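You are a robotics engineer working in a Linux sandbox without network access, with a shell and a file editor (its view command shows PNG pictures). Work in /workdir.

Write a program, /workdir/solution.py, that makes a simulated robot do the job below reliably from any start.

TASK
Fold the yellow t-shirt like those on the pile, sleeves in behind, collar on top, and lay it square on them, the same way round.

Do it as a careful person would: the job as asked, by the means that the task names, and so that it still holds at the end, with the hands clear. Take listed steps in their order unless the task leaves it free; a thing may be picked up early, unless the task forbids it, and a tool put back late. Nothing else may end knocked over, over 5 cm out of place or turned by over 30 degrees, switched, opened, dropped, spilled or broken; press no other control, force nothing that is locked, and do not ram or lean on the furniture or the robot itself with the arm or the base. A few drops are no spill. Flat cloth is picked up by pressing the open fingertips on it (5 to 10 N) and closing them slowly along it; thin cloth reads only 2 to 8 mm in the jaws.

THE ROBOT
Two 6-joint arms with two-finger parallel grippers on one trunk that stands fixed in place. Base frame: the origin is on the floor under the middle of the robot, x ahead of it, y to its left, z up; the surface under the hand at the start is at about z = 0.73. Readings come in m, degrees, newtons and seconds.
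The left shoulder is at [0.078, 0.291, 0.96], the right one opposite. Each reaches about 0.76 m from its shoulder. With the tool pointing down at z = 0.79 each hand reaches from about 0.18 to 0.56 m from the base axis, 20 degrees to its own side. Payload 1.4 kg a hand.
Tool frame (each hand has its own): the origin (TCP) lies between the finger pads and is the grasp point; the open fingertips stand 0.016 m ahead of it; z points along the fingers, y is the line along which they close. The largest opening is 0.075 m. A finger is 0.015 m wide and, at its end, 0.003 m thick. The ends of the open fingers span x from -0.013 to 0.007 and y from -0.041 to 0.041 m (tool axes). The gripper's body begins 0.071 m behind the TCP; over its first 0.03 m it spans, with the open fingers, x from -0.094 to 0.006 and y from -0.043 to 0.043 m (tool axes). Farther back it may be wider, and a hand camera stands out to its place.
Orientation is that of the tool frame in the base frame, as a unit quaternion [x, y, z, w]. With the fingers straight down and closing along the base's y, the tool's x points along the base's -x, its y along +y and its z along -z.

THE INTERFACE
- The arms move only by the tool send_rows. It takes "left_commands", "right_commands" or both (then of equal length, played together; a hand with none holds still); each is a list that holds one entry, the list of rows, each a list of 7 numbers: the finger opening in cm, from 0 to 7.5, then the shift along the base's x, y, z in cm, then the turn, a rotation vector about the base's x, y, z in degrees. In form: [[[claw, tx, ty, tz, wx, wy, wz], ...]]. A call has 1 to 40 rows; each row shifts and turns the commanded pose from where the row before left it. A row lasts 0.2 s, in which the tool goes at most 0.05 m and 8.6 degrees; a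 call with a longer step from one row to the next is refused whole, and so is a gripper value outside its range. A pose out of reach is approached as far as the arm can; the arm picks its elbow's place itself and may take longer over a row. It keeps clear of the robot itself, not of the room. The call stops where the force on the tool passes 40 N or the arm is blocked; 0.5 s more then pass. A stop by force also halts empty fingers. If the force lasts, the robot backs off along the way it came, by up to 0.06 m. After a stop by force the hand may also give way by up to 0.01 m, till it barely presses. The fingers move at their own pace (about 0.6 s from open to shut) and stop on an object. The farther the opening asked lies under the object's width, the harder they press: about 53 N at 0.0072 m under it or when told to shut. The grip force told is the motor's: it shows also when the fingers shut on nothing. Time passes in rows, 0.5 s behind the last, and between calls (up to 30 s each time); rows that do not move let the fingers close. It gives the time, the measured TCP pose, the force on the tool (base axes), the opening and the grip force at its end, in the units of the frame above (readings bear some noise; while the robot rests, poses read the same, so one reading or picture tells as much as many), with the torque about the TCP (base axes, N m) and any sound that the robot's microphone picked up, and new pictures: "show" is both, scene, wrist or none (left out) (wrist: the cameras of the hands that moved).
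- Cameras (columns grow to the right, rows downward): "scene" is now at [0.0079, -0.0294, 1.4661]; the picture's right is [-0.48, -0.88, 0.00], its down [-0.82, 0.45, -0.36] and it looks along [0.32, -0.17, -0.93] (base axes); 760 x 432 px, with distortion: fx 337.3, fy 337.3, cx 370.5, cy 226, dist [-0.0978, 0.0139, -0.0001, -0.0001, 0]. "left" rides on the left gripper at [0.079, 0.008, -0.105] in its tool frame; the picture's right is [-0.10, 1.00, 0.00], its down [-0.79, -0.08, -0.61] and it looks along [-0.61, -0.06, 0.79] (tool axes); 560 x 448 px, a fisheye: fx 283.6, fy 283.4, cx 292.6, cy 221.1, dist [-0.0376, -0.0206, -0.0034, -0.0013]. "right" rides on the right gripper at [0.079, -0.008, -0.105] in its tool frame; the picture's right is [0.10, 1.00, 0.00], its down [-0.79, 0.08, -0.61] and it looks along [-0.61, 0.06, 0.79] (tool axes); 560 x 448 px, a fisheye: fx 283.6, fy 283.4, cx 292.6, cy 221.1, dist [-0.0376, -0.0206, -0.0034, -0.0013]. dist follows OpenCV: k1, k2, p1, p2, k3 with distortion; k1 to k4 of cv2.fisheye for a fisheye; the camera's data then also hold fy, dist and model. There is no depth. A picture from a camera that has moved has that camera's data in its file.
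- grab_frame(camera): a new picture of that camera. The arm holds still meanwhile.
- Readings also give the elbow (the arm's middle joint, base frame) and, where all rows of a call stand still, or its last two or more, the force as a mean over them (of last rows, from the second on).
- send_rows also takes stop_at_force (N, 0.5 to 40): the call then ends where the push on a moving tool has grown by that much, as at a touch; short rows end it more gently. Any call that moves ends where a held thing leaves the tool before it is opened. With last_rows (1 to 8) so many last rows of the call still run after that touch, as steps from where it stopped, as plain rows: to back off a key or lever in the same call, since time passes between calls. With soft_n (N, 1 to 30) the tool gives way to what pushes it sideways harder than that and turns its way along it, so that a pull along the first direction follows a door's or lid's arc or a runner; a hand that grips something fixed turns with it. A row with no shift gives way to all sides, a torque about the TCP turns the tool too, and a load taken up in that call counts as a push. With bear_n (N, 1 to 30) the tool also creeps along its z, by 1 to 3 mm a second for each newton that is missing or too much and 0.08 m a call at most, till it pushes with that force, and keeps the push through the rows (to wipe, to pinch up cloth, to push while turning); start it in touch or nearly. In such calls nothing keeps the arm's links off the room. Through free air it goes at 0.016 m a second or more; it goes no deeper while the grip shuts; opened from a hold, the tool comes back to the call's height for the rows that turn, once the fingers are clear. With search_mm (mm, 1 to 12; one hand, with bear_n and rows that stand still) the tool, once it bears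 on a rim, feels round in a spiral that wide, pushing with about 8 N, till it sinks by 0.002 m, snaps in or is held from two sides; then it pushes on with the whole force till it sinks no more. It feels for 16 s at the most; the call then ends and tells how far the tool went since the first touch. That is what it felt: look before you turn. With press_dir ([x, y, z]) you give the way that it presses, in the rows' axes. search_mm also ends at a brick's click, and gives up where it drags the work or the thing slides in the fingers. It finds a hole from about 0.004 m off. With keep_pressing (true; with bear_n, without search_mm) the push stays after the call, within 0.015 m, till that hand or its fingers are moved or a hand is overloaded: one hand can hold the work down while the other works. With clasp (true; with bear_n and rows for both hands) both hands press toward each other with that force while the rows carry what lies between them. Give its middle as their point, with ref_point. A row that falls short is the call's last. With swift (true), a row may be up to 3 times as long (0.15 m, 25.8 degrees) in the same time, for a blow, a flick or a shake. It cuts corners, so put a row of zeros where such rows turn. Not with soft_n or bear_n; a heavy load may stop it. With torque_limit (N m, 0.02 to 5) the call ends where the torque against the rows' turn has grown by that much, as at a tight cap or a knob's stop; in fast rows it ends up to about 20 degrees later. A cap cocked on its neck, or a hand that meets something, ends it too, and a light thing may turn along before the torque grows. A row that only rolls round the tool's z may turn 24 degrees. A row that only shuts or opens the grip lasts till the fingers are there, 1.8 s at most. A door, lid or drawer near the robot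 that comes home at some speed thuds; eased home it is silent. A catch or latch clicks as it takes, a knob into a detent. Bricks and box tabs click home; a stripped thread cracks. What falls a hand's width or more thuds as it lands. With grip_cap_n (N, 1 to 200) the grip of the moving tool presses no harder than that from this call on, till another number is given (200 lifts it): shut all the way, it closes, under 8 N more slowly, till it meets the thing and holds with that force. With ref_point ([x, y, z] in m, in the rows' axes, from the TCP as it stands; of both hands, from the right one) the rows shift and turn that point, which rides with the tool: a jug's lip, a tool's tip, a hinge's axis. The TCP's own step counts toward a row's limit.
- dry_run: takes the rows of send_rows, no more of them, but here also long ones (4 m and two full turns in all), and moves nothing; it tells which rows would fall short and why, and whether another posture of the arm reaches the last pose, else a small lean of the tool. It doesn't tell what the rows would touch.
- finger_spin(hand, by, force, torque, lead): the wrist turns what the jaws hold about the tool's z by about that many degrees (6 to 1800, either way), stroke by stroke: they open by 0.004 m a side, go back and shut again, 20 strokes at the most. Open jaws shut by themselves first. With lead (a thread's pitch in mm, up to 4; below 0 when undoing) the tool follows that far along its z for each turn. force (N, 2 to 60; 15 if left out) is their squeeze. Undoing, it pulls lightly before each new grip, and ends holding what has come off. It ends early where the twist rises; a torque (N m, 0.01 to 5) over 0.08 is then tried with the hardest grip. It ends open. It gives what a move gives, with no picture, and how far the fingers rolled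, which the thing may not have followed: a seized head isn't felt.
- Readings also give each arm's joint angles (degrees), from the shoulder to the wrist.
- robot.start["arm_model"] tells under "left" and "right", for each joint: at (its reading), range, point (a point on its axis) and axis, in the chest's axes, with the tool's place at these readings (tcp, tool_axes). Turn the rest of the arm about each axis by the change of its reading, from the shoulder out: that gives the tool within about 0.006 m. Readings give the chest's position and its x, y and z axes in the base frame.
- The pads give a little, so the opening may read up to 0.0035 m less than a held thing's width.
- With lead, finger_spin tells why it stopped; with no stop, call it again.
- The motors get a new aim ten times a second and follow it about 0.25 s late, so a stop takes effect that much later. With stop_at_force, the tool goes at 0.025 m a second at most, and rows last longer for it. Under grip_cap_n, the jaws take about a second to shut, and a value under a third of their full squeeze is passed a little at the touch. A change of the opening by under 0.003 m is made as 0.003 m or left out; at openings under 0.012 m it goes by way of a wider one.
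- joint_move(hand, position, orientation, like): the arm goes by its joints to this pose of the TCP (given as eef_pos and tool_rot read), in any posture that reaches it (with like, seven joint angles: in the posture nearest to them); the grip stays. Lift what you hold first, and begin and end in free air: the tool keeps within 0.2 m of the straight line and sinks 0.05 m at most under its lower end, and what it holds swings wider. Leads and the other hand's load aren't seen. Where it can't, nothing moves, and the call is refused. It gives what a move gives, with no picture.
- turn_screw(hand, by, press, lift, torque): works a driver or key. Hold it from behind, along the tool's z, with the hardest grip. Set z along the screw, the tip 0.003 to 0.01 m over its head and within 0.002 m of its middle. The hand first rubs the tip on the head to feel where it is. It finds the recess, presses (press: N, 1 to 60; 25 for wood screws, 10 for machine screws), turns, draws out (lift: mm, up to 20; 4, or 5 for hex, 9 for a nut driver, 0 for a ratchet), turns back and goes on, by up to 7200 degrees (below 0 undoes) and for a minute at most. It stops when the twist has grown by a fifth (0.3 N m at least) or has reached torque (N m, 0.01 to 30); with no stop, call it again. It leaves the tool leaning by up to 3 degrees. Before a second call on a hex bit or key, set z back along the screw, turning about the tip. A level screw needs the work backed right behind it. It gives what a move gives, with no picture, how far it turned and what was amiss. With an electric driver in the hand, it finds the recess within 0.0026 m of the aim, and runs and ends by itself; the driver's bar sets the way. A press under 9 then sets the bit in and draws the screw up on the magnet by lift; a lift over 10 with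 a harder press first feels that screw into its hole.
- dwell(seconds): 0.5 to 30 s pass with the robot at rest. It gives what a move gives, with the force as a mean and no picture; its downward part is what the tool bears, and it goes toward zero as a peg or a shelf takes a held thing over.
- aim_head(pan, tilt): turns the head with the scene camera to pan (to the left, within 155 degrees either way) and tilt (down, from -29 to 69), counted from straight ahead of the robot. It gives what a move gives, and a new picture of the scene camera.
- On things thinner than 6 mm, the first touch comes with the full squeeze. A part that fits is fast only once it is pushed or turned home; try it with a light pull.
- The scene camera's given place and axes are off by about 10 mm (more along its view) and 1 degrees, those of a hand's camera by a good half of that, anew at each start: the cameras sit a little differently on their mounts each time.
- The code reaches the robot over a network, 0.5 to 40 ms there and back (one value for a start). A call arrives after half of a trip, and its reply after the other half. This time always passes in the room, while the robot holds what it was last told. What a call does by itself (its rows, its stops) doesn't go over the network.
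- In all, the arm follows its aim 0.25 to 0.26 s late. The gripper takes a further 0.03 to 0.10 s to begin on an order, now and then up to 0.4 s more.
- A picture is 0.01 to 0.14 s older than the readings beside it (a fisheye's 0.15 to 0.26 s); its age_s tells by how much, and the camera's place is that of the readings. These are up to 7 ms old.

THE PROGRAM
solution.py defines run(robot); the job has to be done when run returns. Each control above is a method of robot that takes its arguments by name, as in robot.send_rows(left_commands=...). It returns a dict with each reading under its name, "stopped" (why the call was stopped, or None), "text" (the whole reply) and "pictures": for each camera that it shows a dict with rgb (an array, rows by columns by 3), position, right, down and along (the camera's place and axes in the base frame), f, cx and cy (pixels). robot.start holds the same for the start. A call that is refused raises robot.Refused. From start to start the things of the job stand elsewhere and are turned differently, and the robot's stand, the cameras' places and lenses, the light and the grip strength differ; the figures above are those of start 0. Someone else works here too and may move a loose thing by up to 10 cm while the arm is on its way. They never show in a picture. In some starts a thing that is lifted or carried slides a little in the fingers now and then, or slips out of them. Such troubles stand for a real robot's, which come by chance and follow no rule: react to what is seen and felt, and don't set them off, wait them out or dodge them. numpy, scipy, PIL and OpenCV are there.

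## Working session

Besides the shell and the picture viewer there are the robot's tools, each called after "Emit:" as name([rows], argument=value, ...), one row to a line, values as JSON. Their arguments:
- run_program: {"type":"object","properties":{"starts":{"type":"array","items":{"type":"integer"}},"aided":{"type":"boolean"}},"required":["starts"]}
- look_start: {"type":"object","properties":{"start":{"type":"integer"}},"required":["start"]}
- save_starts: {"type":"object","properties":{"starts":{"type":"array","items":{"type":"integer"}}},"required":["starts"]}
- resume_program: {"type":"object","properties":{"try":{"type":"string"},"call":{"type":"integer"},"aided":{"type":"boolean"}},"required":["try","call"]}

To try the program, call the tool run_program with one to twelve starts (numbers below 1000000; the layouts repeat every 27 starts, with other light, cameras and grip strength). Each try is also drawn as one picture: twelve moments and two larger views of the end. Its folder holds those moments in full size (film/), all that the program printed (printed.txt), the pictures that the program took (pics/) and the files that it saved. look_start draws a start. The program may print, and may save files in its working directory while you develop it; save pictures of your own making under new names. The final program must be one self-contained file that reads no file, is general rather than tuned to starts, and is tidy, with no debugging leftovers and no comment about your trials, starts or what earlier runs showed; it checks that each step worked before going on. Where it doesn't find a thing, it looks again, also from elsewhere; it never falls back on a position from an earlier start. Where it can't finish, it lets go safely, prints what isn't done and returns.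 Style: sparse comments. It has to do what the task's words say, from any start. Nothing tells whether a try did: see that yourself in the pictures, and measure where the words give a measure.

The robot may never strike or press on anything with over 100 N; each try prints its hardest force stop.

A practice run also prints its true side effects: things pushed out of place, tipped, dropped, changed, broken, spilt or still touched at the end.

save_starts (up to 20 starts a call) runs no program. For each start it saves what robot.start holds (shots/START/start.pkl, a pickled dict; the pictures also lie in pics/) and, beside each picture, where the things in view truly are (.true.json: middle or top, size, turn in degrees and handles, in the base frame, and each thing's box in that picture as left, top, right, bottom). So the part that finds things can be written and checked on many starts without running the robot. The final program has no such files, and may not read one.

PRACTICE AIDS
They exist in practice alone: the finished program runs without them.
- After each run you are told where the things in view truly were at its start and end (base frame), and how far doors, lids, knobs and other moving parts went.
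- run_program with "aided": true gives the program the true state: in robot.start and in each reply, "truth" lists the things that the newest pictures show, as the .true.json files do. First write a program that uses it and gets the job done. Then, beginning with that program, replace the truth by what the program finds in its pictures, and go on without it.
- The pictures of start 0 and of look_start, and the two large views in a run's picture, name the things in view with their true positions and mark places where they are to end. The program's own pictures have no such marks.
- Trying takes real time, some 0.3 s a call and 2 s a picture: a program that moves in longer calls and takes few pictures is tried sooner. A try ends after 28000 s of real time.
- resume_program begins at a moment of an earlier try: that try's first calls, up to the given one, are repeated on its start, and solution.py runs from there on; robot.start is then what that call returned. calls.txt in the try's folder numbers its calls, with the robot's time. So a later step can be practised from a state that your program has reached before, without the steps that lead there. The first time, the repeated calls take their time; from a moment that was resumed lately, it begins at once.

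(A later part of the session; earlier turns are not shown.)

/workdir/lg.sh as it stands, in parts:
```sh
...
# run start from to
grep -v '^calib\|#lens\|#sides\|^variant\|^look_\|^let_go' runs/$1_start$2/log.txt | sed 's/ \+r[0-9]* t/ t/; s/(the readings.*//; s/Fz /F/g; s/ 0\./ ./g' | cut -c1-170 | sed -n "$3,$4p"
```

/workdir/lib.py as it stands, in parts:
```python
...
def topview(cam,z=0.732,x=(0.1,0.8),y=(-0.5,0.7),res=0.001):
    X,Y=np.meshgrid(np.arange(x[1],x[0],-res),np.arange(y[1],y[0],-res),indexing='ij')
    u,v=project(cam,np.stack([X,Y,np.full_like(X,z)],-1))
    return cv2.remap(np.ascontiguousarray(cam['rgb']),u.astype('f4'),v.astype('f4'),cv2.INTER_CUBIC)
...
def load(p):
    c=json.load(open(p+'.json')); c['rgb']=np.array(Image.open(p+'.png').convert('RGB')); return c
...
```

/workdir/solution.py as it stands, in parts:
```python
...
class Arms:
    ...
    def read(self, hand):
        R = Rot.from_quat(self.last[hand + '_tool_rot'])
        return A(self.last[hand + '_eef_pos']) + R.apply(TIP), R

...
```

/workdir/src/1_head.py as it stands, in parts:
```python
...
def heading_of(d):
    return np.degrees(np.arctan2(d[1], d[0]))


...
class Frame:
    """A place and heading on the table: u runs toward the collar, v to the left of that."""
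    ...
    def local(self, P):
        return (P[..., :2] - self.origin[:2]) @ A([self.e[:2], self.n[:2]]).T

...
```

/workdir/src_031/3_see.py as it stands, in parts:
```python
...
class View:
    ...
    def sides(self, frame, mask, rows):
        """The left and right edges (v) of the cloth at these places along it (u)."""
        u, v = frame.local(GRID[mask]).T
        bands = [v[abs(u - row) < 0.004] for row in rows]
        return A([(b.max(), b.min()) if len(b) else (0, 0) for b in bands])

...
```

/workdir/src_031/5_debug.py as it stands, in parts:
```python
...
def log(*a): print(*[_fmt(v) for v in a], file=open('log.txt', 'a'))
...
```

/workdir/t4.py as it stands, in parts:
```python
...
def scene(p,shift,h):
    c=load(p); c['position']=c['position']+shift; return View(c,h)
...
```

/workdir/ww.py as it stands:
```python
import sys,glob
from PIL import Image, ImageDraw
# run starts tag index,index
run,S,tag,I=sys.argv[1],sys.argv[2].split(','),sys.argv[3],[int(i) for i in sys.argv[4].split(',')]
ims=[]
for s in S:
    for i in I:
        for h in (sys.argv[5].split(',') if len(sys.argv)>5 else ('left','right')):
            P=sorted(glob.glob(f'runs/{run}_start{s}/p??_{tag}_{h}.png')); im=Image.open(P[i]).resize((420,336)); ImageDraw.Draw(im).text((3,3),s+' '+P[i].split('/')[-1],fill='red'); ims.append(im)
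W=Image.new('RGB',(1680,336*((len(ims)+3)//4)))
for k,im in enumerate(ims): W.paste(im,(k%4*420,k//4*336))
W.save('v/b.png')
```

View /workdir/v/b.png

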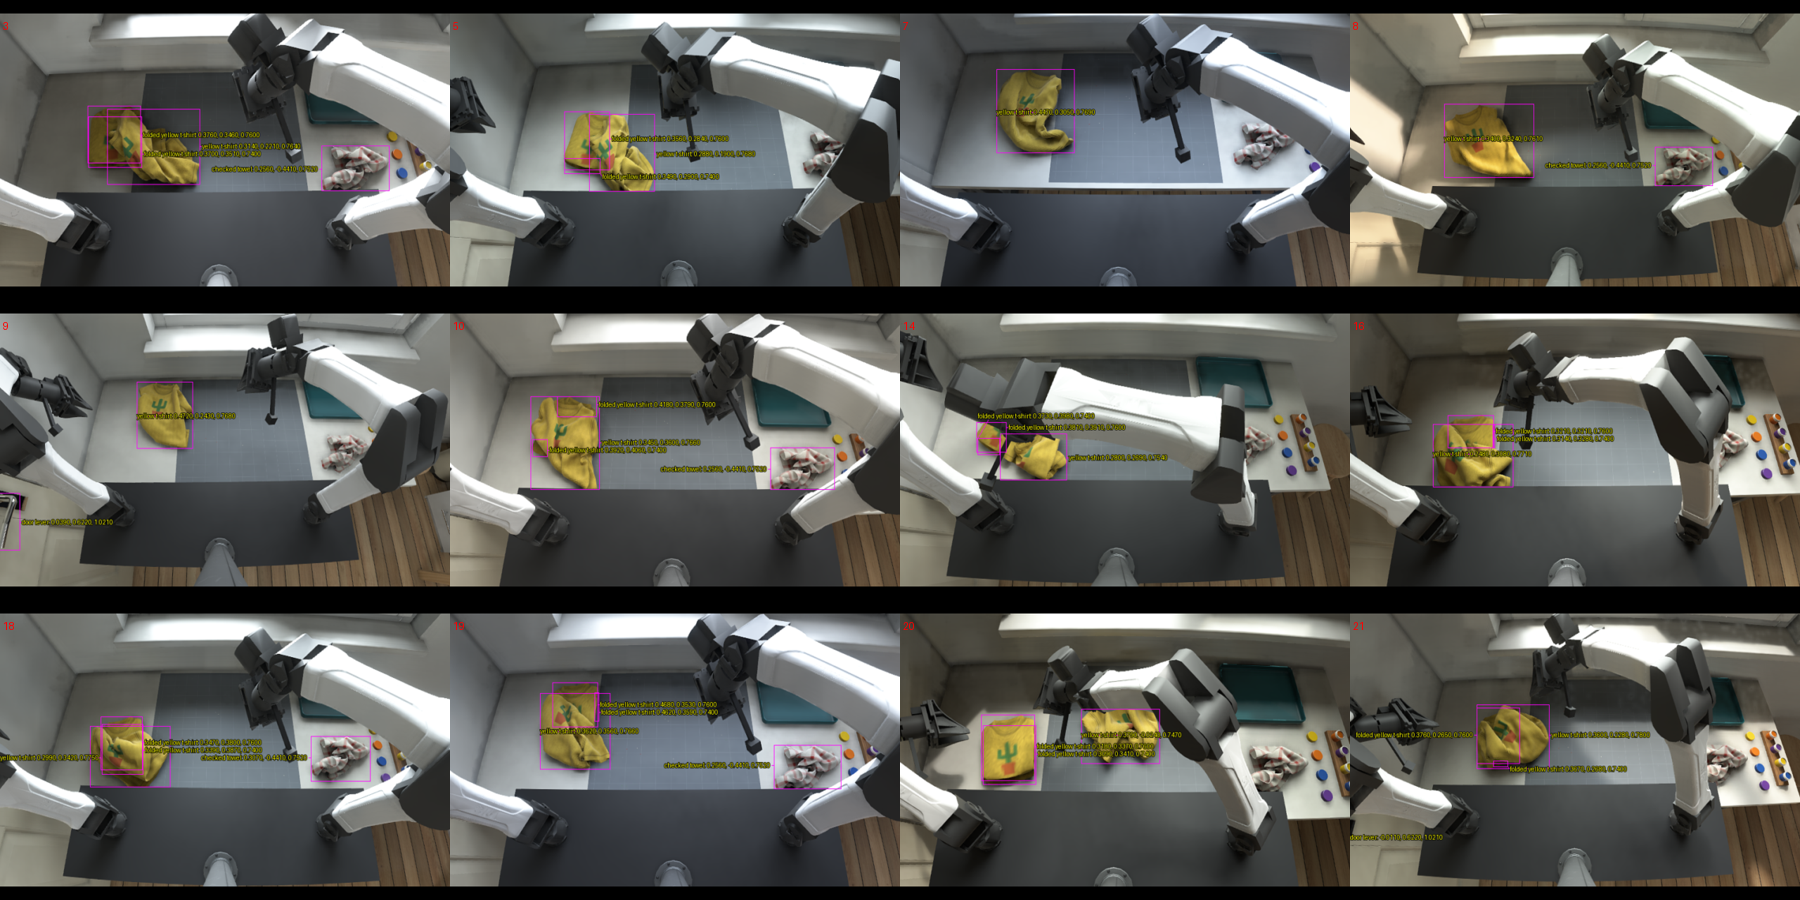

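```bash
cd /workdir && ls runs/015_start10/*.png | xargs -n1 basename | tr '\n' ' '; python3 - <<'E'
import lib,glob,re,pickle,numpy as np
from PIL import Image, ImageDraw
t=open('runs/015_start10/solution.py').read(); LAY=eval(re.search(r'^LAYOUT = (.*)$',t,re.M)[1])
def norm(a):
    a=a.astype(float); return np.clip((a/np.percentile(a,98))**0.8*235,0,255).astype('u1')
W=Image.new('RGB',(1800,600)); R=[]
for s in (3,5,7,8,9,10,14,16,18,19,20,21):
    P=sorted(glob.glob(f'runs/015_start{s}/*op3_park*scene.png'))
    if not P: continue
    c=lib.load(P[0][:-4]); R.append((LAY[round(c['f'],2)][0]%10,s,c))
for i,(k,s,c) in enumerate(sorted(R,key=lambda r:r[:2])):
    im=Image.fromarray(norm(lib.topview(c,z=.735,x=(0.17,0.57),y=(-.2,.2),res=.4/300))); ImageDraw.Draw(im).text((3,3),f'k{k} s{s}',fill='red'); W.paste(im,(i%6*300,i//6*300))
W.save('v/b.png')
E
```

```text
film.png p01_op1_over_left.png p01_op1_over_right.png p02_op1_up_left.png p02_op1_up_right.png p02_op1_up_scene.png p03_op1_park_scene.png p04_op2_over_left.png p04_op2_over_right.png p05_op2_up_left.png p05_op2_up_right.png p05_op2_up_scene.png p06_op2_park_scene.png p07_op3_over_left.png p07_op3_over_right.png p08_op3_up_left.png p08_op3_up_right.png p08_op3_up_scene.png p09_op3_park_scene.png p10_op4_over_left.png p10_op4_over_right.png p11_op4_shut_left.png p11_op4_shut_right.png p12_op4_up_left.png p12_op4_up_right.png p12_op4_up_scene.png p13_op4_down_left.png p13_op4_down_right.png p13_op4_down_scene.png p14_op4_short_scene.png p15_away_scene.png 
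```

View /workdir/v/b.png

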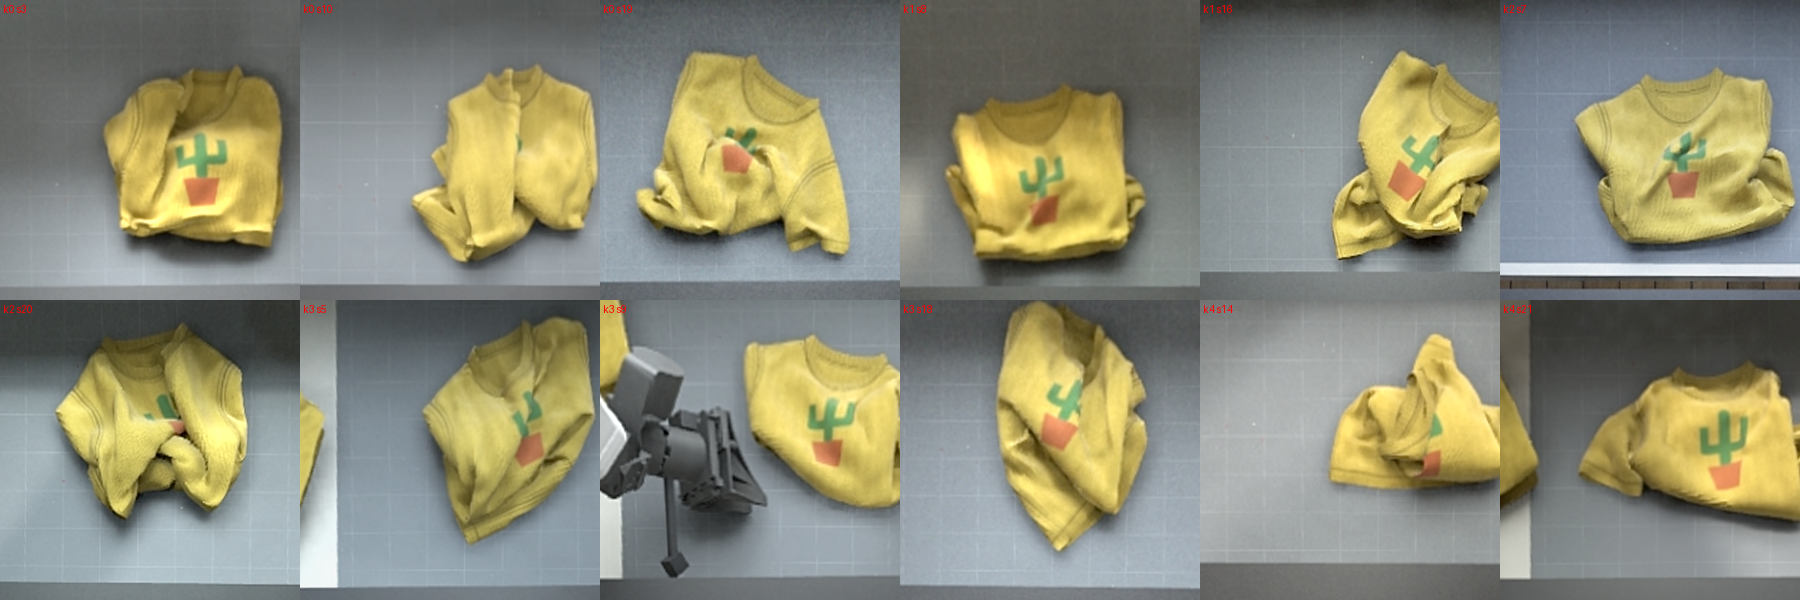

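```bash
cd /workdir && cat > gs.py <<'E'
import sys,glob,re,numpy as np
rows=[]
for run in sys.argv[1].split(','):
  for d in sorted(glob.glob(f'runs/{run}_start*')):
    L=open(d+'/log.txt').read()
    if '#packet' not in L: continue
    L=L[L.index('#packet'):].split('\n'); sides=eval(re.search(r'(\[\[.*\]\])',L[0])[1]); w=sides[2][0]-sides[2][1]
    G=[l for l in L if l.startswith('gather')]; loc=[l for l in L if 'locate' in l][:2]
    if len(G)<3: continue
    for h in 'lr':
        def P(l):
            m=re.search(r'\| '+h+r' (\S+) (\S+) (\S+) \((\S+) (\S+) (\S+)\) e\[(.*?),(.*?),(.*?)\] Fz (\S+) g (.*?)/(\d+)',l); return [float(x) for x in m.groups()] if m else None
        a,b,c=P(G[0]),P(G[1]),P(G[2]); lo=[l for l in loc if 'locate '+h in l][0]; m=re.search(r'd \[.*?,.*?,(.*?)\] rot \[(.*?),.*k (\S+)',lo)
        if not c or c[10]>20: continue
        s=1 if h=='r' else -1
        rows.append((c[10],'%s %s w%3d g%4.1f/%2d | dz%3s rot%3d k%s | touch z%3d tilt%3d lean%3d F%2d | end z%3d lean%3d F%2d ey%3d'%(d[5:].replace('_start',' ').ljust(6),h,w*1000,c[10],c[11],m[1],s*int(m[2]),m[3],b[2]*1000-730,b[4],s*b[5],b[9],c[2]*1000-730,s*c[5],c[9],-s*c[7])))
rows.sort()
k=int(sys.argv[2])
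for r in rows[:k]+[(0,'...')]+rows[k::4]: print(r[1])
print(len(rows))
E
python3 gs.py 030,031,032 16; grep -A12 '#packet' runs/032_start0/log.txt | cut -c1-200 | head -9
```

```text
032 17 l w206 g 2.9/51 | dz  1 rot  0 k0.89 | touch z 23 tilt 15 lean 18 F 1 | end z 10 lean  9 F 3 ey 14
031 9  l w183 g 3.8/54 | dz -1 rot -2 k0.92 | touch z 11 tilt 11 lean 14 F 3 | end z 10 lean 22 F 4 ey  0
031 25 r w181 g 4.4/56 | dz -1 rot -1 k0.98 | touch z 11 tilt  9 lean 13 F 1 | end z  9 lean 21 F 7 ey -2
032 19 l w206 g 4.6/34 | dz  0 rot  3 k0.79 | touch z 14 tilt 13 lean 18 F 1 | end z -1 lean 10 F 4 ey  4
032 9  r w184 g 5.3/ 6 | dz  2 rot  2 k0.92 | touch z 10 tilt 27 lean 19 F 1 | end z  0 lean 10 F 5 ey  8
031 22 l w192 g 5.5/11 | dz  2 rot  1 k0.92 | touch z  9 tilt 11 lean 10 F 4 | end z  7 lean 18 F 7 ey  1
031 25 l w181 g 5.7/56 | dz  0 rot  2 k0.99 | touch z  7 tilt 11 lean  9 F 1 | end z  5 lean 18 F 7 ey -3
031 1  l w172 g 6.1/43 | dz  0 rot -2 k0.99 | touch z 11 tilt 14 lean 13 F 1 | end z  9 lean 22 F 6 ey -2
031 1  r w172 g 6.1/33 | dz  0 rot -2 k0.97 | touch z 11 tilt 15 lean 13 F 2 | end z 12 lean 22 F 7 ey -3
032 17 r w206 g 6.2/ 8 | dz -2 rot -4 k0.91 | touch z 17 tilt 13 lean 20 F22 | end z 14 lean 17 F12 ey-11
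031 0  l w167 g 6.3/10 | dz  4 rot  3 k0.90 | touch z  7 tilt 11 lean  9 F 0 | end z  1 lean 17 F 4 ey -2
031 8  l w170 g 6.3/57 | dz -1 rot  0 k0.92 | touch z 11 tilt 11 lean 11 F 1 | end z  5 lean 19 F 6 ey  0
031 17 l w205 g 6.4/10 | dz  2 rot  1 k0.89 | touch z 11 tilt 10 lean 11 F 0 | end z  5 lean 19 F 6 ey  2
032 22 r w190 g 6.4/20 | dz  2 rot  0 k0.85 | touch z 13 tilt 27 lean 19 F 3 | end z  7 lean 12 F 6 ey  2
031 24 l w182 g 6.6/12 | dz -1 rot -4 k0.87 | touch z 10 tilt 26 lean 14 F 3 | end z  9 lean 23 F 6 ey  0
032 13 r w196 g 6.7/12 | dz -2 rot -5 k0.81 | touch z 19 tilt 12 lean 23 F 4 | end z 10 lean 15 F 4 ey  7
...
031 13 r w176 g 6.8/12 | dz -3 rot -5 k0.95 | touch z 13 tilt  9 lean 17 F 1 | end z 12 lean 26 F 8 ey  0
032 19 r w206 g 6.8/29 | dz -2 rot -5 k0.86 | touch z 24 tilt 28 lean 23 F12 | end z 22 lean 17 F 2 ey -6
031 26 l w167 g 7.2/22 | dz  0 rot -3 k0.94 | touch z 12 tilt -4 lean 14 F 1 | end z 10 lean 23 F 6 ey  0
031 8  r w170 g 7.5/ 7 | dz  2 rot  1 k0.92 | touch z 11 tilt 28 lean 11 F 7 | end z 13 lean 18 F 3 ey  2
031 9  r w183 g 7.6/10 | dz  2 rot  2 k0.87 | touch z  6 tilt 27 lean 11 F 1 | end z  2 lean 19 F 6 ey -1
032 2  l w196 g 7.8/ 9 | dz  0 rot -2 k0.90 | touch z 16 tilt 11 lean 21 F 3 | end z  8 lean 14 F 7 ey  2
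031 17 r w205 g 8.1/17 | dz -1 rot -5 k0.96 | touch z 15 tilt 18 lean 15 F12 | end z 19 lean 24 F 8 ey -9
032 1  l w192 g 8.6/11 | dz  1 rot -1 k0.98 | touch z 15 tilt 17 lean 21 F 2 | end z  8 lean 13 F 6 ey  5
46
  #packet [0.326,0.011,0.73] 5.117 [[0.084,-0.083],[0.082,-0.085],[0.087,-0.092],[0.094,-0.095],[0.096,-0.095]] 0.221
gather           r1265 t121.2 | l 0.305 0.083 0.793 (5 17 -20) e[0,-3,4] Fz 1 g 63.3/0 | r 0.332 -0.047 0.798 (5 28 20) e[2,1,3] Fz 2 g 63.8/0
   locate l change [-8,-23] d [5,-17,7] rot [-3,-4,3] k 0.87 n 252
   locate r change [-6,6] d [-3,-20,-1] rot [-4,-1,-3] k 0.86 n 257
gather           r1274 t123.6 | l 0.310 0.097 0.741 (5 16 -17) e[-4,-4,2] Fz -1 g 63.3/0 | r 0.337 -0.043 0.752 (5 28 22) e[2,2,8] Fz 2 g 63.8/0
    ! stopped in row 6 (right hand): the force on the tool passed its limit at 40 N (the readings are from after the stop); the commanded pose is now the measured one
  #AGAIN an arm is held up on its way
let_go           r1287 t125.8 | l 0.301 0.202 0.833 (5 16 -4) e[2,-4,0] Fz -1 g 63.3/0 | r 0.322 -0.153 0.837 (6 28 9) e[0,4,-4] Fz -2 g 63.8/0
look_retreat     r1292 t128.0 | l 0.357 0.348 1.077 (0 50 2) e[2,-1,2] Fz -2 g 63.3/0 | r 0.362 -0.311 1.078 (0 49 2) e[0,0,-2] Fz -2 g 63.8/0
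```

```bash
cd /workdir && python3 - <<'E'
import glob
from PIL import Image, ImageDraw
import numpy as np
W=Image.new('RGB',(1680,672)); k=0
for s,h in ((17,'left'),(19,'left'),(9,'right'),(22,'left')):
    for j,tag in enumerate(('gather','lift')):
        p=sorted(glob.glob(f'runs/032_start{s}/p??_{tag}_{h}.png'))[0]; a=np.array(Image.open(p)).astype(float); a=np.clip((a/np.percentile(a,98))**0.8*240,0,255).astype('u1')
        im=Image.fromarray(a).resize((420,336)); ImageDraw.Draw(im).text((3,3),f'{s} '+p.split('/')[-1],fill='red'); W.paste(im,(k*420,j*336))
    k+=1
W.save('v/b.png')
E
```

```text
(no output)
```

View /workdir/v/b.png

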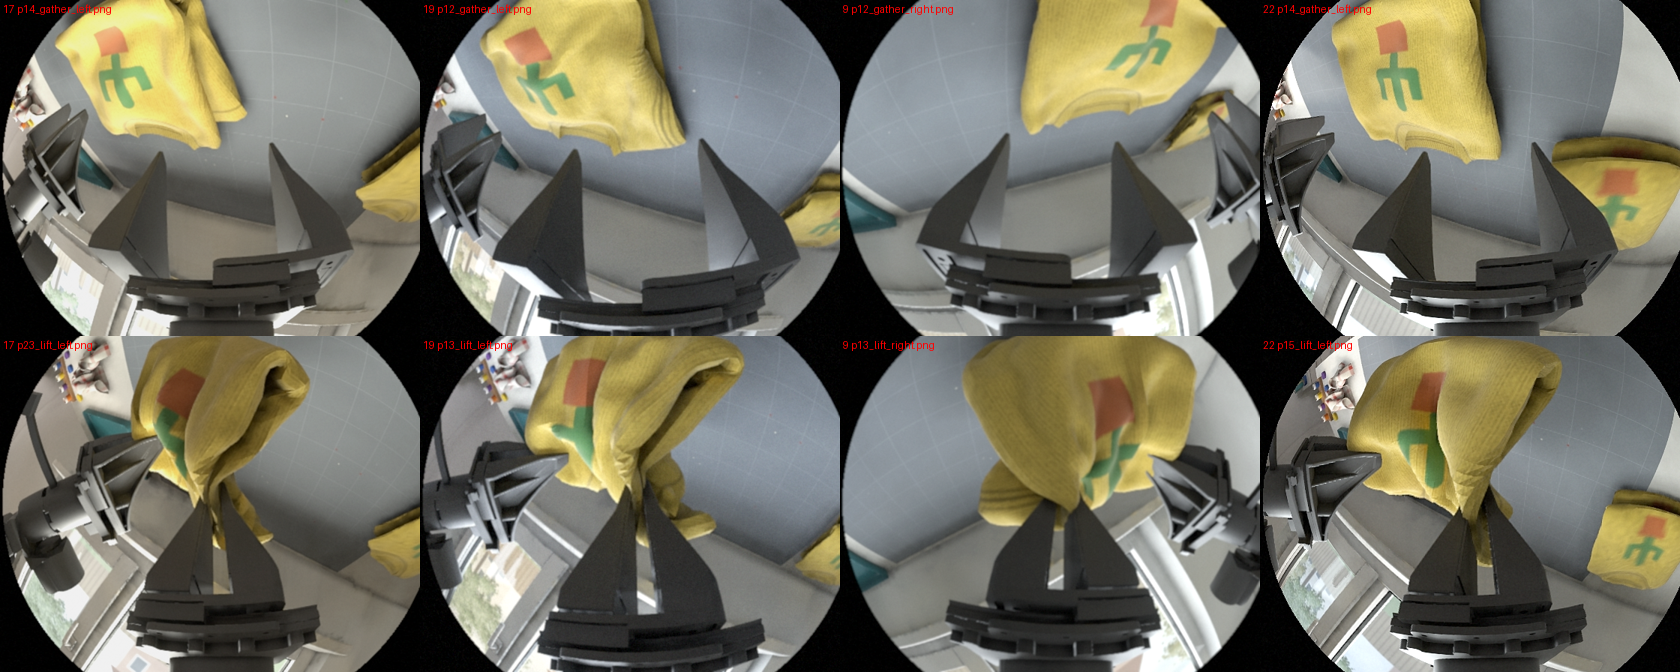

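```bash
cd /workdir && for s in 0 2 6 15 17 22 24; do echo "== $s"; grep -h '#pile \[\|^push_pile\|#truth' runs/032_start$s/log.txt | sed 's/#truth.*pile/   true/; s/ \+r[0-9]* t[0-9.]* |//; s/ g 7.*//' | uniq | tail -n +2 | awk '!/^push_pile/ || (++n%4==3)' | cut -c1-110 | head -12; grep '^stack' runs/032_start$s/log.txt | tail -2 | head -1 | cut -c30-200; done; grep '^stack' runs/032_start{9,13,19,26}/log.txt | awk 'NR%5==4' | cut -c1-19,55-230
```

```text
== 0
  #pile [0.48,0.349,0.73] 14.915 -0.030 -10.000
push_pile l 0.457 0.440 0.871 (95 -2 2) e[-4,-3,-8] Fz -2
     true [([0.492, 0.325], 13.0), ([0.486, 0.331], 10.0)]
  #pile [0.489,0.315,0.73] 12.261 0 0
     true [([0.492, 0.325], 13.0), ([0.486, 0.331], 10.0)]
  #pile [0.489,0.315,0.73] 12.109 0 0
     true [([0.492, 0.325], 13.0), ([0.486, 0.331], 10.0)]
     true [([0.491, 0.343], 15.0), ([0.485, 0.339], 11.0)]
 | l 0.487 0.370 0.801 (11 20 -38) e[7,1,9] Fz 2 g 3.7/53 | r 0.514 0.301 0.807 (6 38 71) e[3,0,11] Fz 3 g 7.0/11
== 2
  #pile [0.356,0.452,0.73] 6.066 -0.030 -10.000
push_pile l 0.353 0.543 0.872 (86 6 0) e[-1,-2,-7] Fz -1
     true [([0.354, 0.41], -1.0), ([0.348, 0.414], -4.0)]
  #pile [0.362,0.413,0.73] -1.998 0 0
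     true [([0.354, 0.41], -1.0), ([0.348, 0.414], -4.0)]
     true [([0.354, 0.408], -2.0), ([0.348, 0.412], -5.0)]
     true [([0.356, 0.429], 7.0), ([0.35, 0.434], 5.0)]
 | l 0.363 0.458 0.800 (-2 11 -34) e[-1,3,6] Fz 1 g 7.2/6 | r 0.367 0.391 0.812 (0 21 72) e[-2,5,15] Fz 2 g 7.4/12
== 6
  #pile [0.398,0.445,0.73] 4.745 -0.060 -20.000
push_pile l 0.438 0.520 0.872 (74 1 0) e[1,1,-7] Fz -0
     true [([0.396, 0.387], -15.0), ([0.389, 0.393], -18.0)]
  #pile [0.385,0.38,0.73] -17.848 0 0
     true [([0.396, 0.387], -15.0), ([0.389, 0.393], -18.0)]
     true [([0.396, 0.387], -15.0), ([0.389, 0.392], -18.0)]
     true [([0.41, 0.433], -4.0), ([0.403, 0.435], -6.0)]
 | l 0.420 0.434 0.800 (-17 14 -33) e[1,7,7] Fz 1 g 6.3/13 | r 0.396 0.346 0.804 (-17 14 53) e[-1,2,11] Fz 2 g 8.1/17
== 15
  #pile [0.349,0.462,0.73] -0.082 -0.030 -10.000
push_pile l 0.381 0.568 0.868 (80 5 0) e[-1,-3,-10] Fz -1
     true [([0.359, 0.437], -8.0), ([0.352, 0.442], -11.0)]
  #pile [0.343,0.424,0.73] -10.455 0 0
     true [([0.359, 0.437], -8.0), ([0.352, 0.442], -11.0)]
     true [([0.362, 0.454], -3.0), ([0.355, 0.457], -5.0)]
 | l 0.376 0.484 0.796 (-10 12 -33) e[1,4,4] Fz 1 g 6.5/13 | r 0.366 0.382 0.794 (-11 16 63) e[-2,1,4] Fz 2 g 6.1/11
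== 17
  #pile [0.512,0.464,0.73] -12.189 -0.105 -5.000
push_pile l 0.504 0.486 0.864 (72 8 0) e[-5,0,-14] Fz -1
     true [([0.458, 0.368], -19.0), ([0.45, 0.373], -22.0)]
  #pile [0.476,0.361,0.73] -21.616 0 0
     true [([0.458, 0.368], -19.0), ([0.45, 0.373], -22.0)]
  #pile [0.476,0.361,0.73] -21.217 0 0
     true [([0.461, 0.372], -18.0), ([0.452, 0.377], -21.0)]
  #pile [0.479,0.365,0.73] -19.827 0 0
     true [([0.464, 0.375], -17.0), ([0.454, 0.378], -21.0)]
  #pile [0.482,0.367,0.73] -19.574 0 0
     true [([0.469, 0.382], -15.0), ([0.458, 0.384], -19.0)]
     true [([0.487, 0.451], -9.0), ([0.477, 0.447], -14.0)]
 | l 0.474 0.411 0.827 (-15 20 -38) e[-15,8,35] Fz 0 g 7.0/12 | r 0.462 0.374 0.836 (-26 17 81) e[-20,6,41] Fz -0 g 4.4/51
== 22
  #pile [0.513,0.278,0.73] 32.406 -0.060 -20.000
push_pile l 0.496 0.351 0.868 (102 -11 0) e[-4,-3,-10] Fz -2
     true [([0.535, 0.222], 14.0), ([0.528, 0.228], 11.0)]
  #pile [0.54,0.225,0.73] 13.959 0 0
     true [([0.535, 0.222], 14.0), ([0.528, 0.228], 11.0)]
     true [([0.535, 0.221], 13.0), ([0.528, 0.227], 10.0)]
     true [([0.517, 0.262], 26.0), ([0.513, 0.26], 22.0)]
 | l 0.533 0.276 0.799 (13 12 -34) e[3,0,7] Fz 1 g 7.3/10 | r 0.555 0.184 0.793 (13 30 58) e[-1,1,3] Fz 3 g 6.1/19
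== 24
  #pile [0.562,0.459,0.73] 1.620 -0.195 -35.000
push_pile l 0.575 0.393 0.887 (56 21 -2) e[5,0,8] Fz -0
     true [([0.53, 0.269], -15.0), ([0.542, 0.301], -8.0)]
  #pile [0.541,0.272,0.73] -11.955 0 0
     true [([0.53, 0.269], -15.0), ([0.542, 0.301], -8.0)]
     true [([0.557, 0.456], -6.0), ([0.565, 0.456], -8.0)]
 | l 0.555 0.326 0.794 (-9 33 -34) e[2,3,0] Fz 2 g 8.3/16 | r 0.536 0.246 0.804 (-11 20 58) e[0,1,10] Fz 2 g 6.9/9
runs/032_start9/log| l 0.527 0.286 0.801 (15 12 -34) e[1,-1,8] Fz 2 g 6.8/9 | r 0.550 0.217 0.796 (14 34 66) e[-1,1,8] Fz 1 g 4.9/9
runs/032_start13/lo | l 0.417 0.460 0.799 (-31 6 -24) e[-1,2,5] Fz 2 g 7.4/15 | r 0.373 0.397 0.801 (-32 8 77) e[-1,1,5] Fz 3 g 6.1/9
runs/032_start19/lo | l 0.468 0.389 0.798 (5 15 -34) e[1,2,4] Fz 1 g 6.1/15 | r 0.490 0.330 0.813 (5 41 74) e[2,4,15] Fz 3 g 6.5/28
runs/032_start26/lo | l 0.279 0.482 0.799 (4 3 -26) e[2,3,6] Fz 1 g 6.5/18 | r 0.287 0.385 0.803 (5 12 59) e[-1,2,9] Fz 1 g 6.5/7
```

```bash
cd /workdir && cat > ss.py <<'E'
import sys,glob,re,json,numpy as np
R=[]
for run in sys.argv[1].split(','):
  for d in sorted(glob.glob(f'runs/{run}_start*')):
    T=open(d+'/log.txt').read().split('#strip')[0]; k=0
    for part in T.split('#side ')[1:]:
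        if 'lift' not in part: continue
        k+=1; side,far=part.split()[:2]; far=far[0]; near='l' if far=='r' else 'r'; L=part.split('\n')
        def g(l,h):
            m=re.search(r'\| '+h+r' \S+ \S+ (\S+) .*?Fz (\S+) g (.*?)/(\d+)',l); return m and (float(m[3]),int(m[4]),int(m[2]),float(m[1]))
        i=[j for j,l in enumerate(L) if l.startswith('lift')][0]; j=[n for n in range(i+1,len(L)) if L[n].startswith('fold_side')]
        if not j: continue
        top=re.search(r'top (0\.\d+)',part); s=''
        for h in (near,far):
            p=[g(l,h) for l in L if l.startswith('pinch') and g(l,h)][-1]; a=g(L[i],h); b=g(L[j[0]],h)
            s+=' | %.1f/%2d F%2d > %.1f/%2d z%3d > %.1f/%2d'%(*p[:3],*a[:2],1000*(a[3]-p[3]),*b[:2])
        R.append((round(1000*(float(top[1])-.73))-3*(k-1),d[5:].replace('_start',' ').ljust(7)+'f%d s%2s'%(k,side)+s))
R.sort(reverse=True); n=int(sys.argv[2])
for h,s in R[:n]+R[n::5]: print(h,s)
print(len(R))
E
python3 ss.py 030,031,032 14
```

```text
36 030 19 f2 s 1 | 2.6/ 9 F 8 > 2.4/ 9 z139 > 2.4/10 | 3.7/16 F 9 > 3.6/16 z136 > 3.6/15
33 032 19 f2 s 1 | 1.9/56 F 9 > 1.9/56 z143 > 1.9/56 | 3.6/56 F 8 > 3.6/56 z138 > 3.6/56
33 031 13 f2 s-1 | 2.5/ 8 F 7 > 2.3/ 7 z140 > 2.3/ 7 | 4.0/15 F 8 > 4.0/14 z134 > 4.0/15
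32 032 13 f2 s-1 | 1.8/54 F 6 > 1.8/53 z146 > 1.8/54 | 3.6/ 8 F 8 > 3.4/ 8 z139 > 3.4/ 8
32 031 6  f2 s 1 | 4.2/15 F 9 > 3.9/13 z136 > 3.9/13 | 3.9/11 F11 > 3.6/11 z131 > 3.9/11
28 032 17 f2 s 1 | 4.2/ 8 F 7 > 4.0/ 8 z136 > 4.0/ 8 | 4.2/ 8 F 7 > 4.0/ 7 z134 > 4.0/ 7
28 031 17 f1 s-1 | 4.8/ 6 F 8 > 4.4/ 5 z148 > 3.1/51 | 4.2/ 5 F 9 > 2.6/51 z139 > 2.6/51
27 031 9  f2 s-1 | 3.8/11 F 9 > 3.4/ 8 z135 > 3.4/ 9 | 3.4/13 F10 > 3.4/11 z123 > 3.4/12
27 031 17 f2 s 1 | 4.6/ 9 F 9 > 4.4/ 7 z132 > 4.4/ 8 | 4.0/ 6 F 8 > 3.7/ 6 z142 > 3.7/ 5
27 031 1  f2 s-1 | 3.6/16 F 7 > 3.2/15 z143 > 3.2/15 | 3.2/17 F10 > 3.2/17 z111 > 3.2/17
27 030 14 f2 s-1 | 4.0/11 F 5 > 3.6/10 z144 > 3.6/10 | 2.9/54 F10 > 2.9/54 z138 > 2.9/54
26 032 6  f2 s 1 | 4.2/13 F 7 > 3.9/11 z143 > 3.6/11 | 3.6/13 F 8 > 3.6/13 z132 > 3.6/13
26 032 2  f2 s 1 | 3.9/12 F 9 > 3.5/11 z146 > 3.5/11 | 3.2/51 F 9 > 3.2/51 z137 > 3.2/52
26 031 24 f2 s 1 | 3.3/ 6 F 7 > 2.3/52 z137 > 2.3/54 | 3.6/ 9 F 7 > 3.6/ 8 z138 > 3.6/ 9
26 031 0  f1 s 1 | 4.3/ 8 F10 > 3.9/ 6 z149 > 3.9/ 6 | 4.0/14 F 7 > 4.0/13 z153 > 4.0/14
25 030 21 f2 s-1 | 4.2/11 F 8 > 3.9/10 z135 > 3.9/10 | 3.5/10 F 8 > 3.4/ 9 z138 > 3.4/ 9
24 030 4  f1 s 1 | 4.0/14 F 8 > 3.7/13 z144 > 3.7/14 | 4.0/15 F10 > 3.7/15 z145 > 3.7/15
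22 032 0  f1 s 1 | 4.0/ 7 F 9 > 3.9/ 6 z155 > 3.7/ 6 | 4.2/10 F 8 > 4.0/10 z148 > 4.0/ 9
22 031 0  f2 s-1 | 4.3/ 8 F 7 > 4.0/ 5 z145 > 4.0/ 5 | 3.7/ 9 F10 > 3.4/ 7 z127 > 3.4/ 8
21 032 24 f2 s 1 | 4.0/ 9 F 8 > 3.6/ 7 z138 > 3.6/ 8 | 4.3/11 F 8 > 4.3/11 z135 > 4.3/10
21 031 12 f2 s 1 | 4.5/16 F 8 > 4.2/14 z137 > 4.2/14 | 3.5/13 F11 > 3.5/12 z129 > 3.5/13
21 030 3  f1 s 1 | 4.3/12 F 8 > 4.0/10 z146 > 4.0/11 | 4.0/10 F 8 > 4.0/10 z145 > 4.0/ 9
21 030 10 f1 s 1 | 3.2/54 F 7 > 3.2/54 z152 > 2.8/54 | 3.8/15 F10 > 3.8/14 z141 > 3.8/14
20 032 0  f2 s-1 | 3.6/ 7 F 7 > 2.2/53 z146 > 2.2/54 | 3.6/ 6 F 6 > 3.4/ 6 z140 > 3.6/ 5
20 030 18 f2 s-1 | 3.9/19 F 7 > 3.7/18 z141 > 3.7/18 | 3.7/59 F 7 > 3.6/59 z134 > 3.6/59
19 030 7  f1 s 1 | 3.5/12 F 8 > 3.5/11 z143 > 3.5/12 | 3.8/ 8 F10 > 3.7/ 8 z134 > 3.7/ 7
72
```

```bash
cd /workdir && for s in 2 17 15; do sed -n '/#strip/,/look_fold_half/p' runs/032_start$s/log.txt | grep -v '^let_go\|^look' | sed 's/ \+r[0-9]* t[0-9.]*//; s/Fz /F/g; s/ 0\./ ./g' | cut -c1-150; done; python3 sk.py 032 | cut -c1-100
```

```text
  #strip [0.417,0.006,0.73] 8.516 [[0.087,-0.083],[0.084,-0.083],[0.081,-0.083],[0.08,-0.08],[0.081,-0.076]]
fold_half | l .390 .038 .770 (-82 30 0) e[-4,2,3] F2 g 68.4/0 | r .408 -0.048 .777 (98 29 0) e[0,-3,2] F1 g 68.5/0
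   locate l change [-1,-10] d [14,18,-1] rot [2,1,3] k .84 n 265
   locate r change [-12,4] d [6,-6,-1] rot [-3,1,-2] k .95 n 206
pinch | l .393 .043 .737 (-81 29 0) e[-3,-2,2] F9 g 68.2/0 | r .417 -0.046 .739 (98 30 -1) e[-4,2,4] F9 g 68.3/0
pinch | l .398 .043 .737 (-81 30 0) e[3,-2,0] F6 g 7.8/21 | r .422 -0.044 .739 (98 30 -2) e[2,4,0] F7 g 7.3/24
  #half .150 .055 .130
lift | l .541 .067 .890 (-81 29 2) e[-3,-1,2] F-3 g 7.7/20 | r .564 -0.022 .893 (95 31 -15) e[-5,3,3] F0 g 6.9/22
fold_half | l .273 .021 .758 (-81 29 0) e[5,-5,5] F2 g 7.7/20 | r .296 -0.062 .755 (98 29 -2) e[4,5,0] F-1 g 6.9/22
  #strip [0.461,0.012,0.73] -3.558 [[0.092,-0.083],[0.084,-0.084],[0.086,-0.086],[0.086,-0.085],[0.09,-0.085]]
fold_half | l .445 .065 .765 (-93 29 0) e[1,6,0] F0 g 67.8/0 | r .432 -0.028 .785 (85 29 0) e[-1,-4,4] F2 g 68.2/0
   locate l change [3,-12] d [24,4,6] rot [-1,-1,-3] k .81 n 267
   locate r change [2,13] d [26,-14,-1] rot [-3,2,2] k .95 n 214
pinch | l .444 .068 .734 (-93 29 0) e[3,0,3] F10 g 67.8/0 | r .437 -0.029 .742 (85 30 -2) e[5,6,7] F12 g 68.0/0
pinch | l .438 .067 .733 (-93 30 -1) e[-2,-1,-1] F8 g 6.6/19 | r .435 -0.030 .743 (86 30 -2) e[3,5,1] F6 g 7.3/24
  #half .150 .055 .130
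lift | l .585 .058 .886 (-92 32 12) e[-6,-1,1] F-0 g 6.6/18 | r .578 -0.045 .897 (84 33 -13) e[-4,-1,4] F-2 g 6.8/23
fold_half | l .314 .072 .749 (-94 28 0) e[3,-4,-1] F-1 g 6.6/18 | r .308 -0.021 .760 (86 29 -2) e[5,6,3] F0 g 6.8/23
  #strip [0.421,-0.0,0.73] .692 [[0.092,-0.086],[0.085,-0.085],[0.084,-0.084],[0.083,-0.083],[0.088,-0.082]]
fold_half | l .427 .056 .766 (-88 27 0) e[-3,7,2] F0 g 68.0/0 | r .432 -0.050 .763 (90 27 0) e[-4,-4,2] F1 g 67.5/0
   locate l change [1,-16] d [-8,-3,4] rot [1,2,0] k .86 n 245
   locate r change [-3,8] d [-16,-8,5] rot [0,0,-2] k .87 n 234
pinch | l .432 .058 .735 (-89 28 1) e[2,-3,5] F9 g 68.0/0 | r .436 -0.052 .733 (90 27 0) e[-5,0,2] F8 g 67.5/0
pinch | l .432 .057 .735 (-89 29 1) e[1,-4,0] F9 g 6.5/19 | r .439 -0.050 .733 (90 27 0) e[-2,2,0] F8 g 7.4/25
  #half .150 .055 .130
lift | l .575 .063 .887 (-87 32 11) e[-5,0,0] F-2 g 6.1/18 | r .586 -0.046 .888 (88 33 -13) e[-4,4,4] F0 g 7.0/25
fold_half | l .306 .057 .751 (-89 28 2) e[6,-3,0] F-1 g 6.1/19 | r .316 -0.051 .747 (90 28 0) e[5,3,-2] F-1 g 7.0/24
032_start0   skew  -7  foldangle  -4.3 turn   7.1 (est-true -0.5) nearw 159 farw 190 hemw 22->74 l-r
032_start1   skew  25  foldangle   3.6 turn  -0.6 (est-true  0.6) nearw 170 farw 200 hemw 79->93 l-r
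032_start13  skew  32  foldangle  -3.9 turn   6.9 (est-true  1.4) nearw 159 farw 165 hemw 61->149 l-
032_start15  skew -19  foldangle  -6.1 turn   4.9 (est-true -0.5) nearw 164 farw 188 hemw 76->121 l-
032_start17  skew  32  foldangle   2.5 turn  -1.6 (est-true -0.3) nearw 165 farw 183 hemw 76->120 l-
032_start19  skew   0  foldangle   4.8 turn   1.6 (est-true -1.0) nearw 170 farw 225 hemw 60->108 l-
032_start2   skew  34  foldangle   4.3 turn  -0.9 (est-true -0.4) nearw 163 farw 175 hemw 64->75 l-r
032_start22  skew -16  foldangle  -1.1 turn  -1.3 (est-true -0.4) nearw 178 farw 196 hemw 70->108 l-
032_start24  skew  22  foldangle   0.6 turn   1.1 (est-true  0.1) nearw 168 farw 164 hemw 87->103 l-
032_start26  skew  -6  foldangle  -1.9 turn   2.0 (est-true -0.5) nearw 159 farw 174 hemw 63->182 l-
032_start6   skew   9  foldangle   2.1 turn   2.8 (est-true  0.2) nearw 146 farw 188 hemw 37->86 l-r
032_start9   skew -13  foldangle  -6.8 turn   7.0 (est-true  1.0) nearw 160 farw 195 hemw 70->105 l-
```

```bash
cd /workdir && cat > sk2.py <<'E'
import sys,glob,json,re,numpy as np,solution as S
def tt(p): return [t for t in json.load(open(p))['truth'] if t['name']=='yellow t-shirt'][0]
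def fr(t):
    c=np.array(t['corners']); c=c[np.argsort(c[:,0])]; m=c[:2].mean(0); F=S.Frame(m,S.heading_of(c[2:].mean(0)-m)); n=F.local(c[:2]); n=n[np.argsort(-n[:,1])]; return F,n*1000
X=[]
for run in sys.argv[1].split(','):
  for d in sorted(glob.glob(f'runs/{run}_start*')):
    try: a=tt(sorted(glob.glob(d+'/p*look_fold_side_scene.json'))[-1]); b=tt(sorted(glob.glob(d+'/p*look_fold_half_scene.json'))[-1])
    except Exception: continue
    F,n=fr(a); G,n2=fr(b); h1=F.local(np.array(a['own_corners'][:2]))*1000; h2=G.local(np.array(b['own_corners'][:2]))*1000
    T=open(d+'/log.txt').read(); L=T[T.index('#strip'):T.index('look_fold_half')]; st=re.search(r'#strip \[(.*?),(.*?),.*?\] (\S+)',L)
    def loc(t): return {h:np.array([[float(x) for x in m] for m in re.findall(r'locate '+h+r' .*? d \[(.*?),(.*?),(.*?)\] rot \[(.*?),(.*?),(.*?)\]',t)]) for h in 'lr'}
    H,B=loc(L),loc(T[:T.index('#strip')])
    E=[np.array(re.findall(r'e\[(.*?),(.*?),(.*?)\]',l),float) for l in L.split('\n') if re.match('pinch|lift|fold_half',l) and l.count('e[')==2]
    P=[l for l in L.split('\n') if l.startswith('pinch')]
    if len(P)>2: continue
    le=[float(x) for x in re.findall(r'\(\S+ \S+ (\S+)\)',P[1])]; ya=[float(x) for x in re.findall(r'\((\S+) \S+ \S+\)',P[1])]
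    X.append([h2[:,1].mean()-h1[:,1].mean(), np.degrees(np.arctan2(n2[1,0]-n2[0,0],n2[0,1]-n2[1,1])), (H['r'][0,0]-H['l'][0,0])-(B['r'][:,0].mean()-B['l'][:,0].mean()), float(st[3])-F.heading, E[1][1,0]-E[1][0,0],E[2][1,0]-E[2][0,0],H['l'][0,4],H['r'][0,4],le[0],le[1],H['l'][0,5]+H['r'][0,5],E[-2][1,2]-E[-2][0,2],H['r'][0,2]-H['l'][0,2],F.heading,G.heading-F.heading,h1[:,1].mean(),h1[1,0]-h1[0,0],E[-1][:,1].mean()-E[-2][:,1].mean()])
X=np.array(X); N='skew foldangle dloc esthead e1 e2 ryl ryr leanl leanr rz ez dz heading turn hem0 hemu dy'.split(); C=np.corrcoef(X.T)
print(len(X))
for i,n in enumerate(N): print(n.ljust(10),'mean %5.1f sd %4.1f  r(skew) %5.2f r(fold) %5.2f'%(X[:,i].mean(),X[:,i].std(),C[0,i],C[1,i]))
E
python3 sk2.py 029,030,031,032; python3 ww.py 032 2,15 fold_half 0; python3 -c "
from PIL import Image
Image.open('/workdir/v/b.png').resize((1400,280)).save('/workdir/v/b.png')"
```

```text
Traceback (most recent call last):
  File "/workdir/sk2.py", line 17, in <module>
    le=[float(x) for x in re.findall(r'\(\S+ \S+ (\S+)\)',P[1])]; ya=[float(x) for x in re.findall(r'\((\S+) \S+ \S+\)',P[1])]
                                                          ~^^^
IndexError: list index out of range
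```

View /workdir/v/b.png

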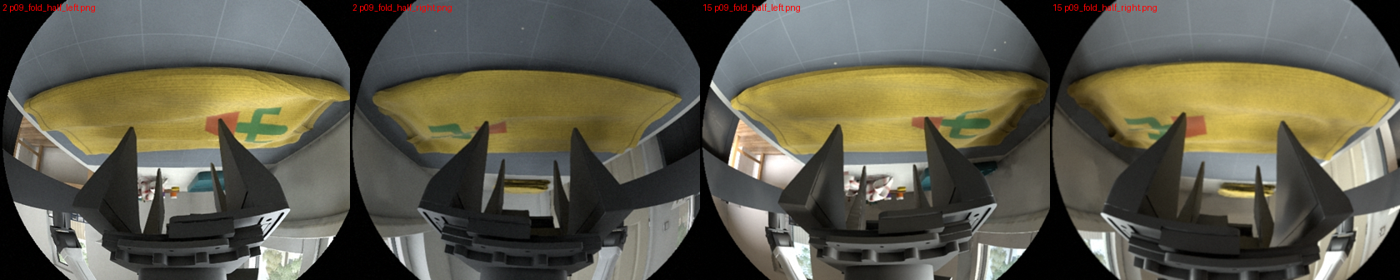

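```bash
cd /workdir && sed -i 's/if len(P)>2: continue/if len(P)!=2: continue/' sk2.py && python3 sk2.py 030,031,032
```

```text
21
skew       mean   3.5 sd 18.8  r(skew)  1.00 r(fold)  0.48
foldangle  mean  -1.4 sd  3.4  r(skew)  0.48 r(fold)  1.00
dloc       mean  -5.2 sd  6.0  r(skew) -0.22 r(fold)  0.00
esthead    mean  -0.2 sd  1.0  r(skew)  0.26 r(fold) -0.14
e1         mean  -1.5 sd  3.7  r(skew)  0.17 r(fold)  0.22
e2         mean  -0.4 sd  2.9  r(skew)  0.30 r(fold)  0.15
ryl        mean   0.2 sd  1.6  r(skew) -0.28 r(fold) -0.14
ryr        mean   1.1 sd  1.0  r(skew)  0.30 r(fold)  0.05
leanl      mean   0.0 sd  0.9  r(skew) -0.41 r(fold) -0.24
leanr      mean  -0.5 sd  0.7  r(skew) -0.60 r(fold) -0.34
rz         mean  -0.8 sd  2.6  r(skew)  0.18 r(fold)  0.36
ez         mean  -1.1 sd  4.5  r(skew)  0.10 r(fold) -0.01
dz         mean  -0.3 sd  2.9  r(skew) -0.24 r(fold) -0.53
heading    mean  -0.7 sd  3.0  r(skew) -0.07 r(fold)  0.13
turn       mean   2.2 sd  3.2  r(skew) -0.08 r(fold) -0.50
hem0       mean   1.5 sd  9.3  r(skew) -0.48 r(fold) -0.46
hemu       mean   9.9 sd 11.2  r(skew) -0.19 r(fold) -0.10
dy         mean  -0.4 sd  1.4  r(skew)  0.09 r(fold)  0.20
```

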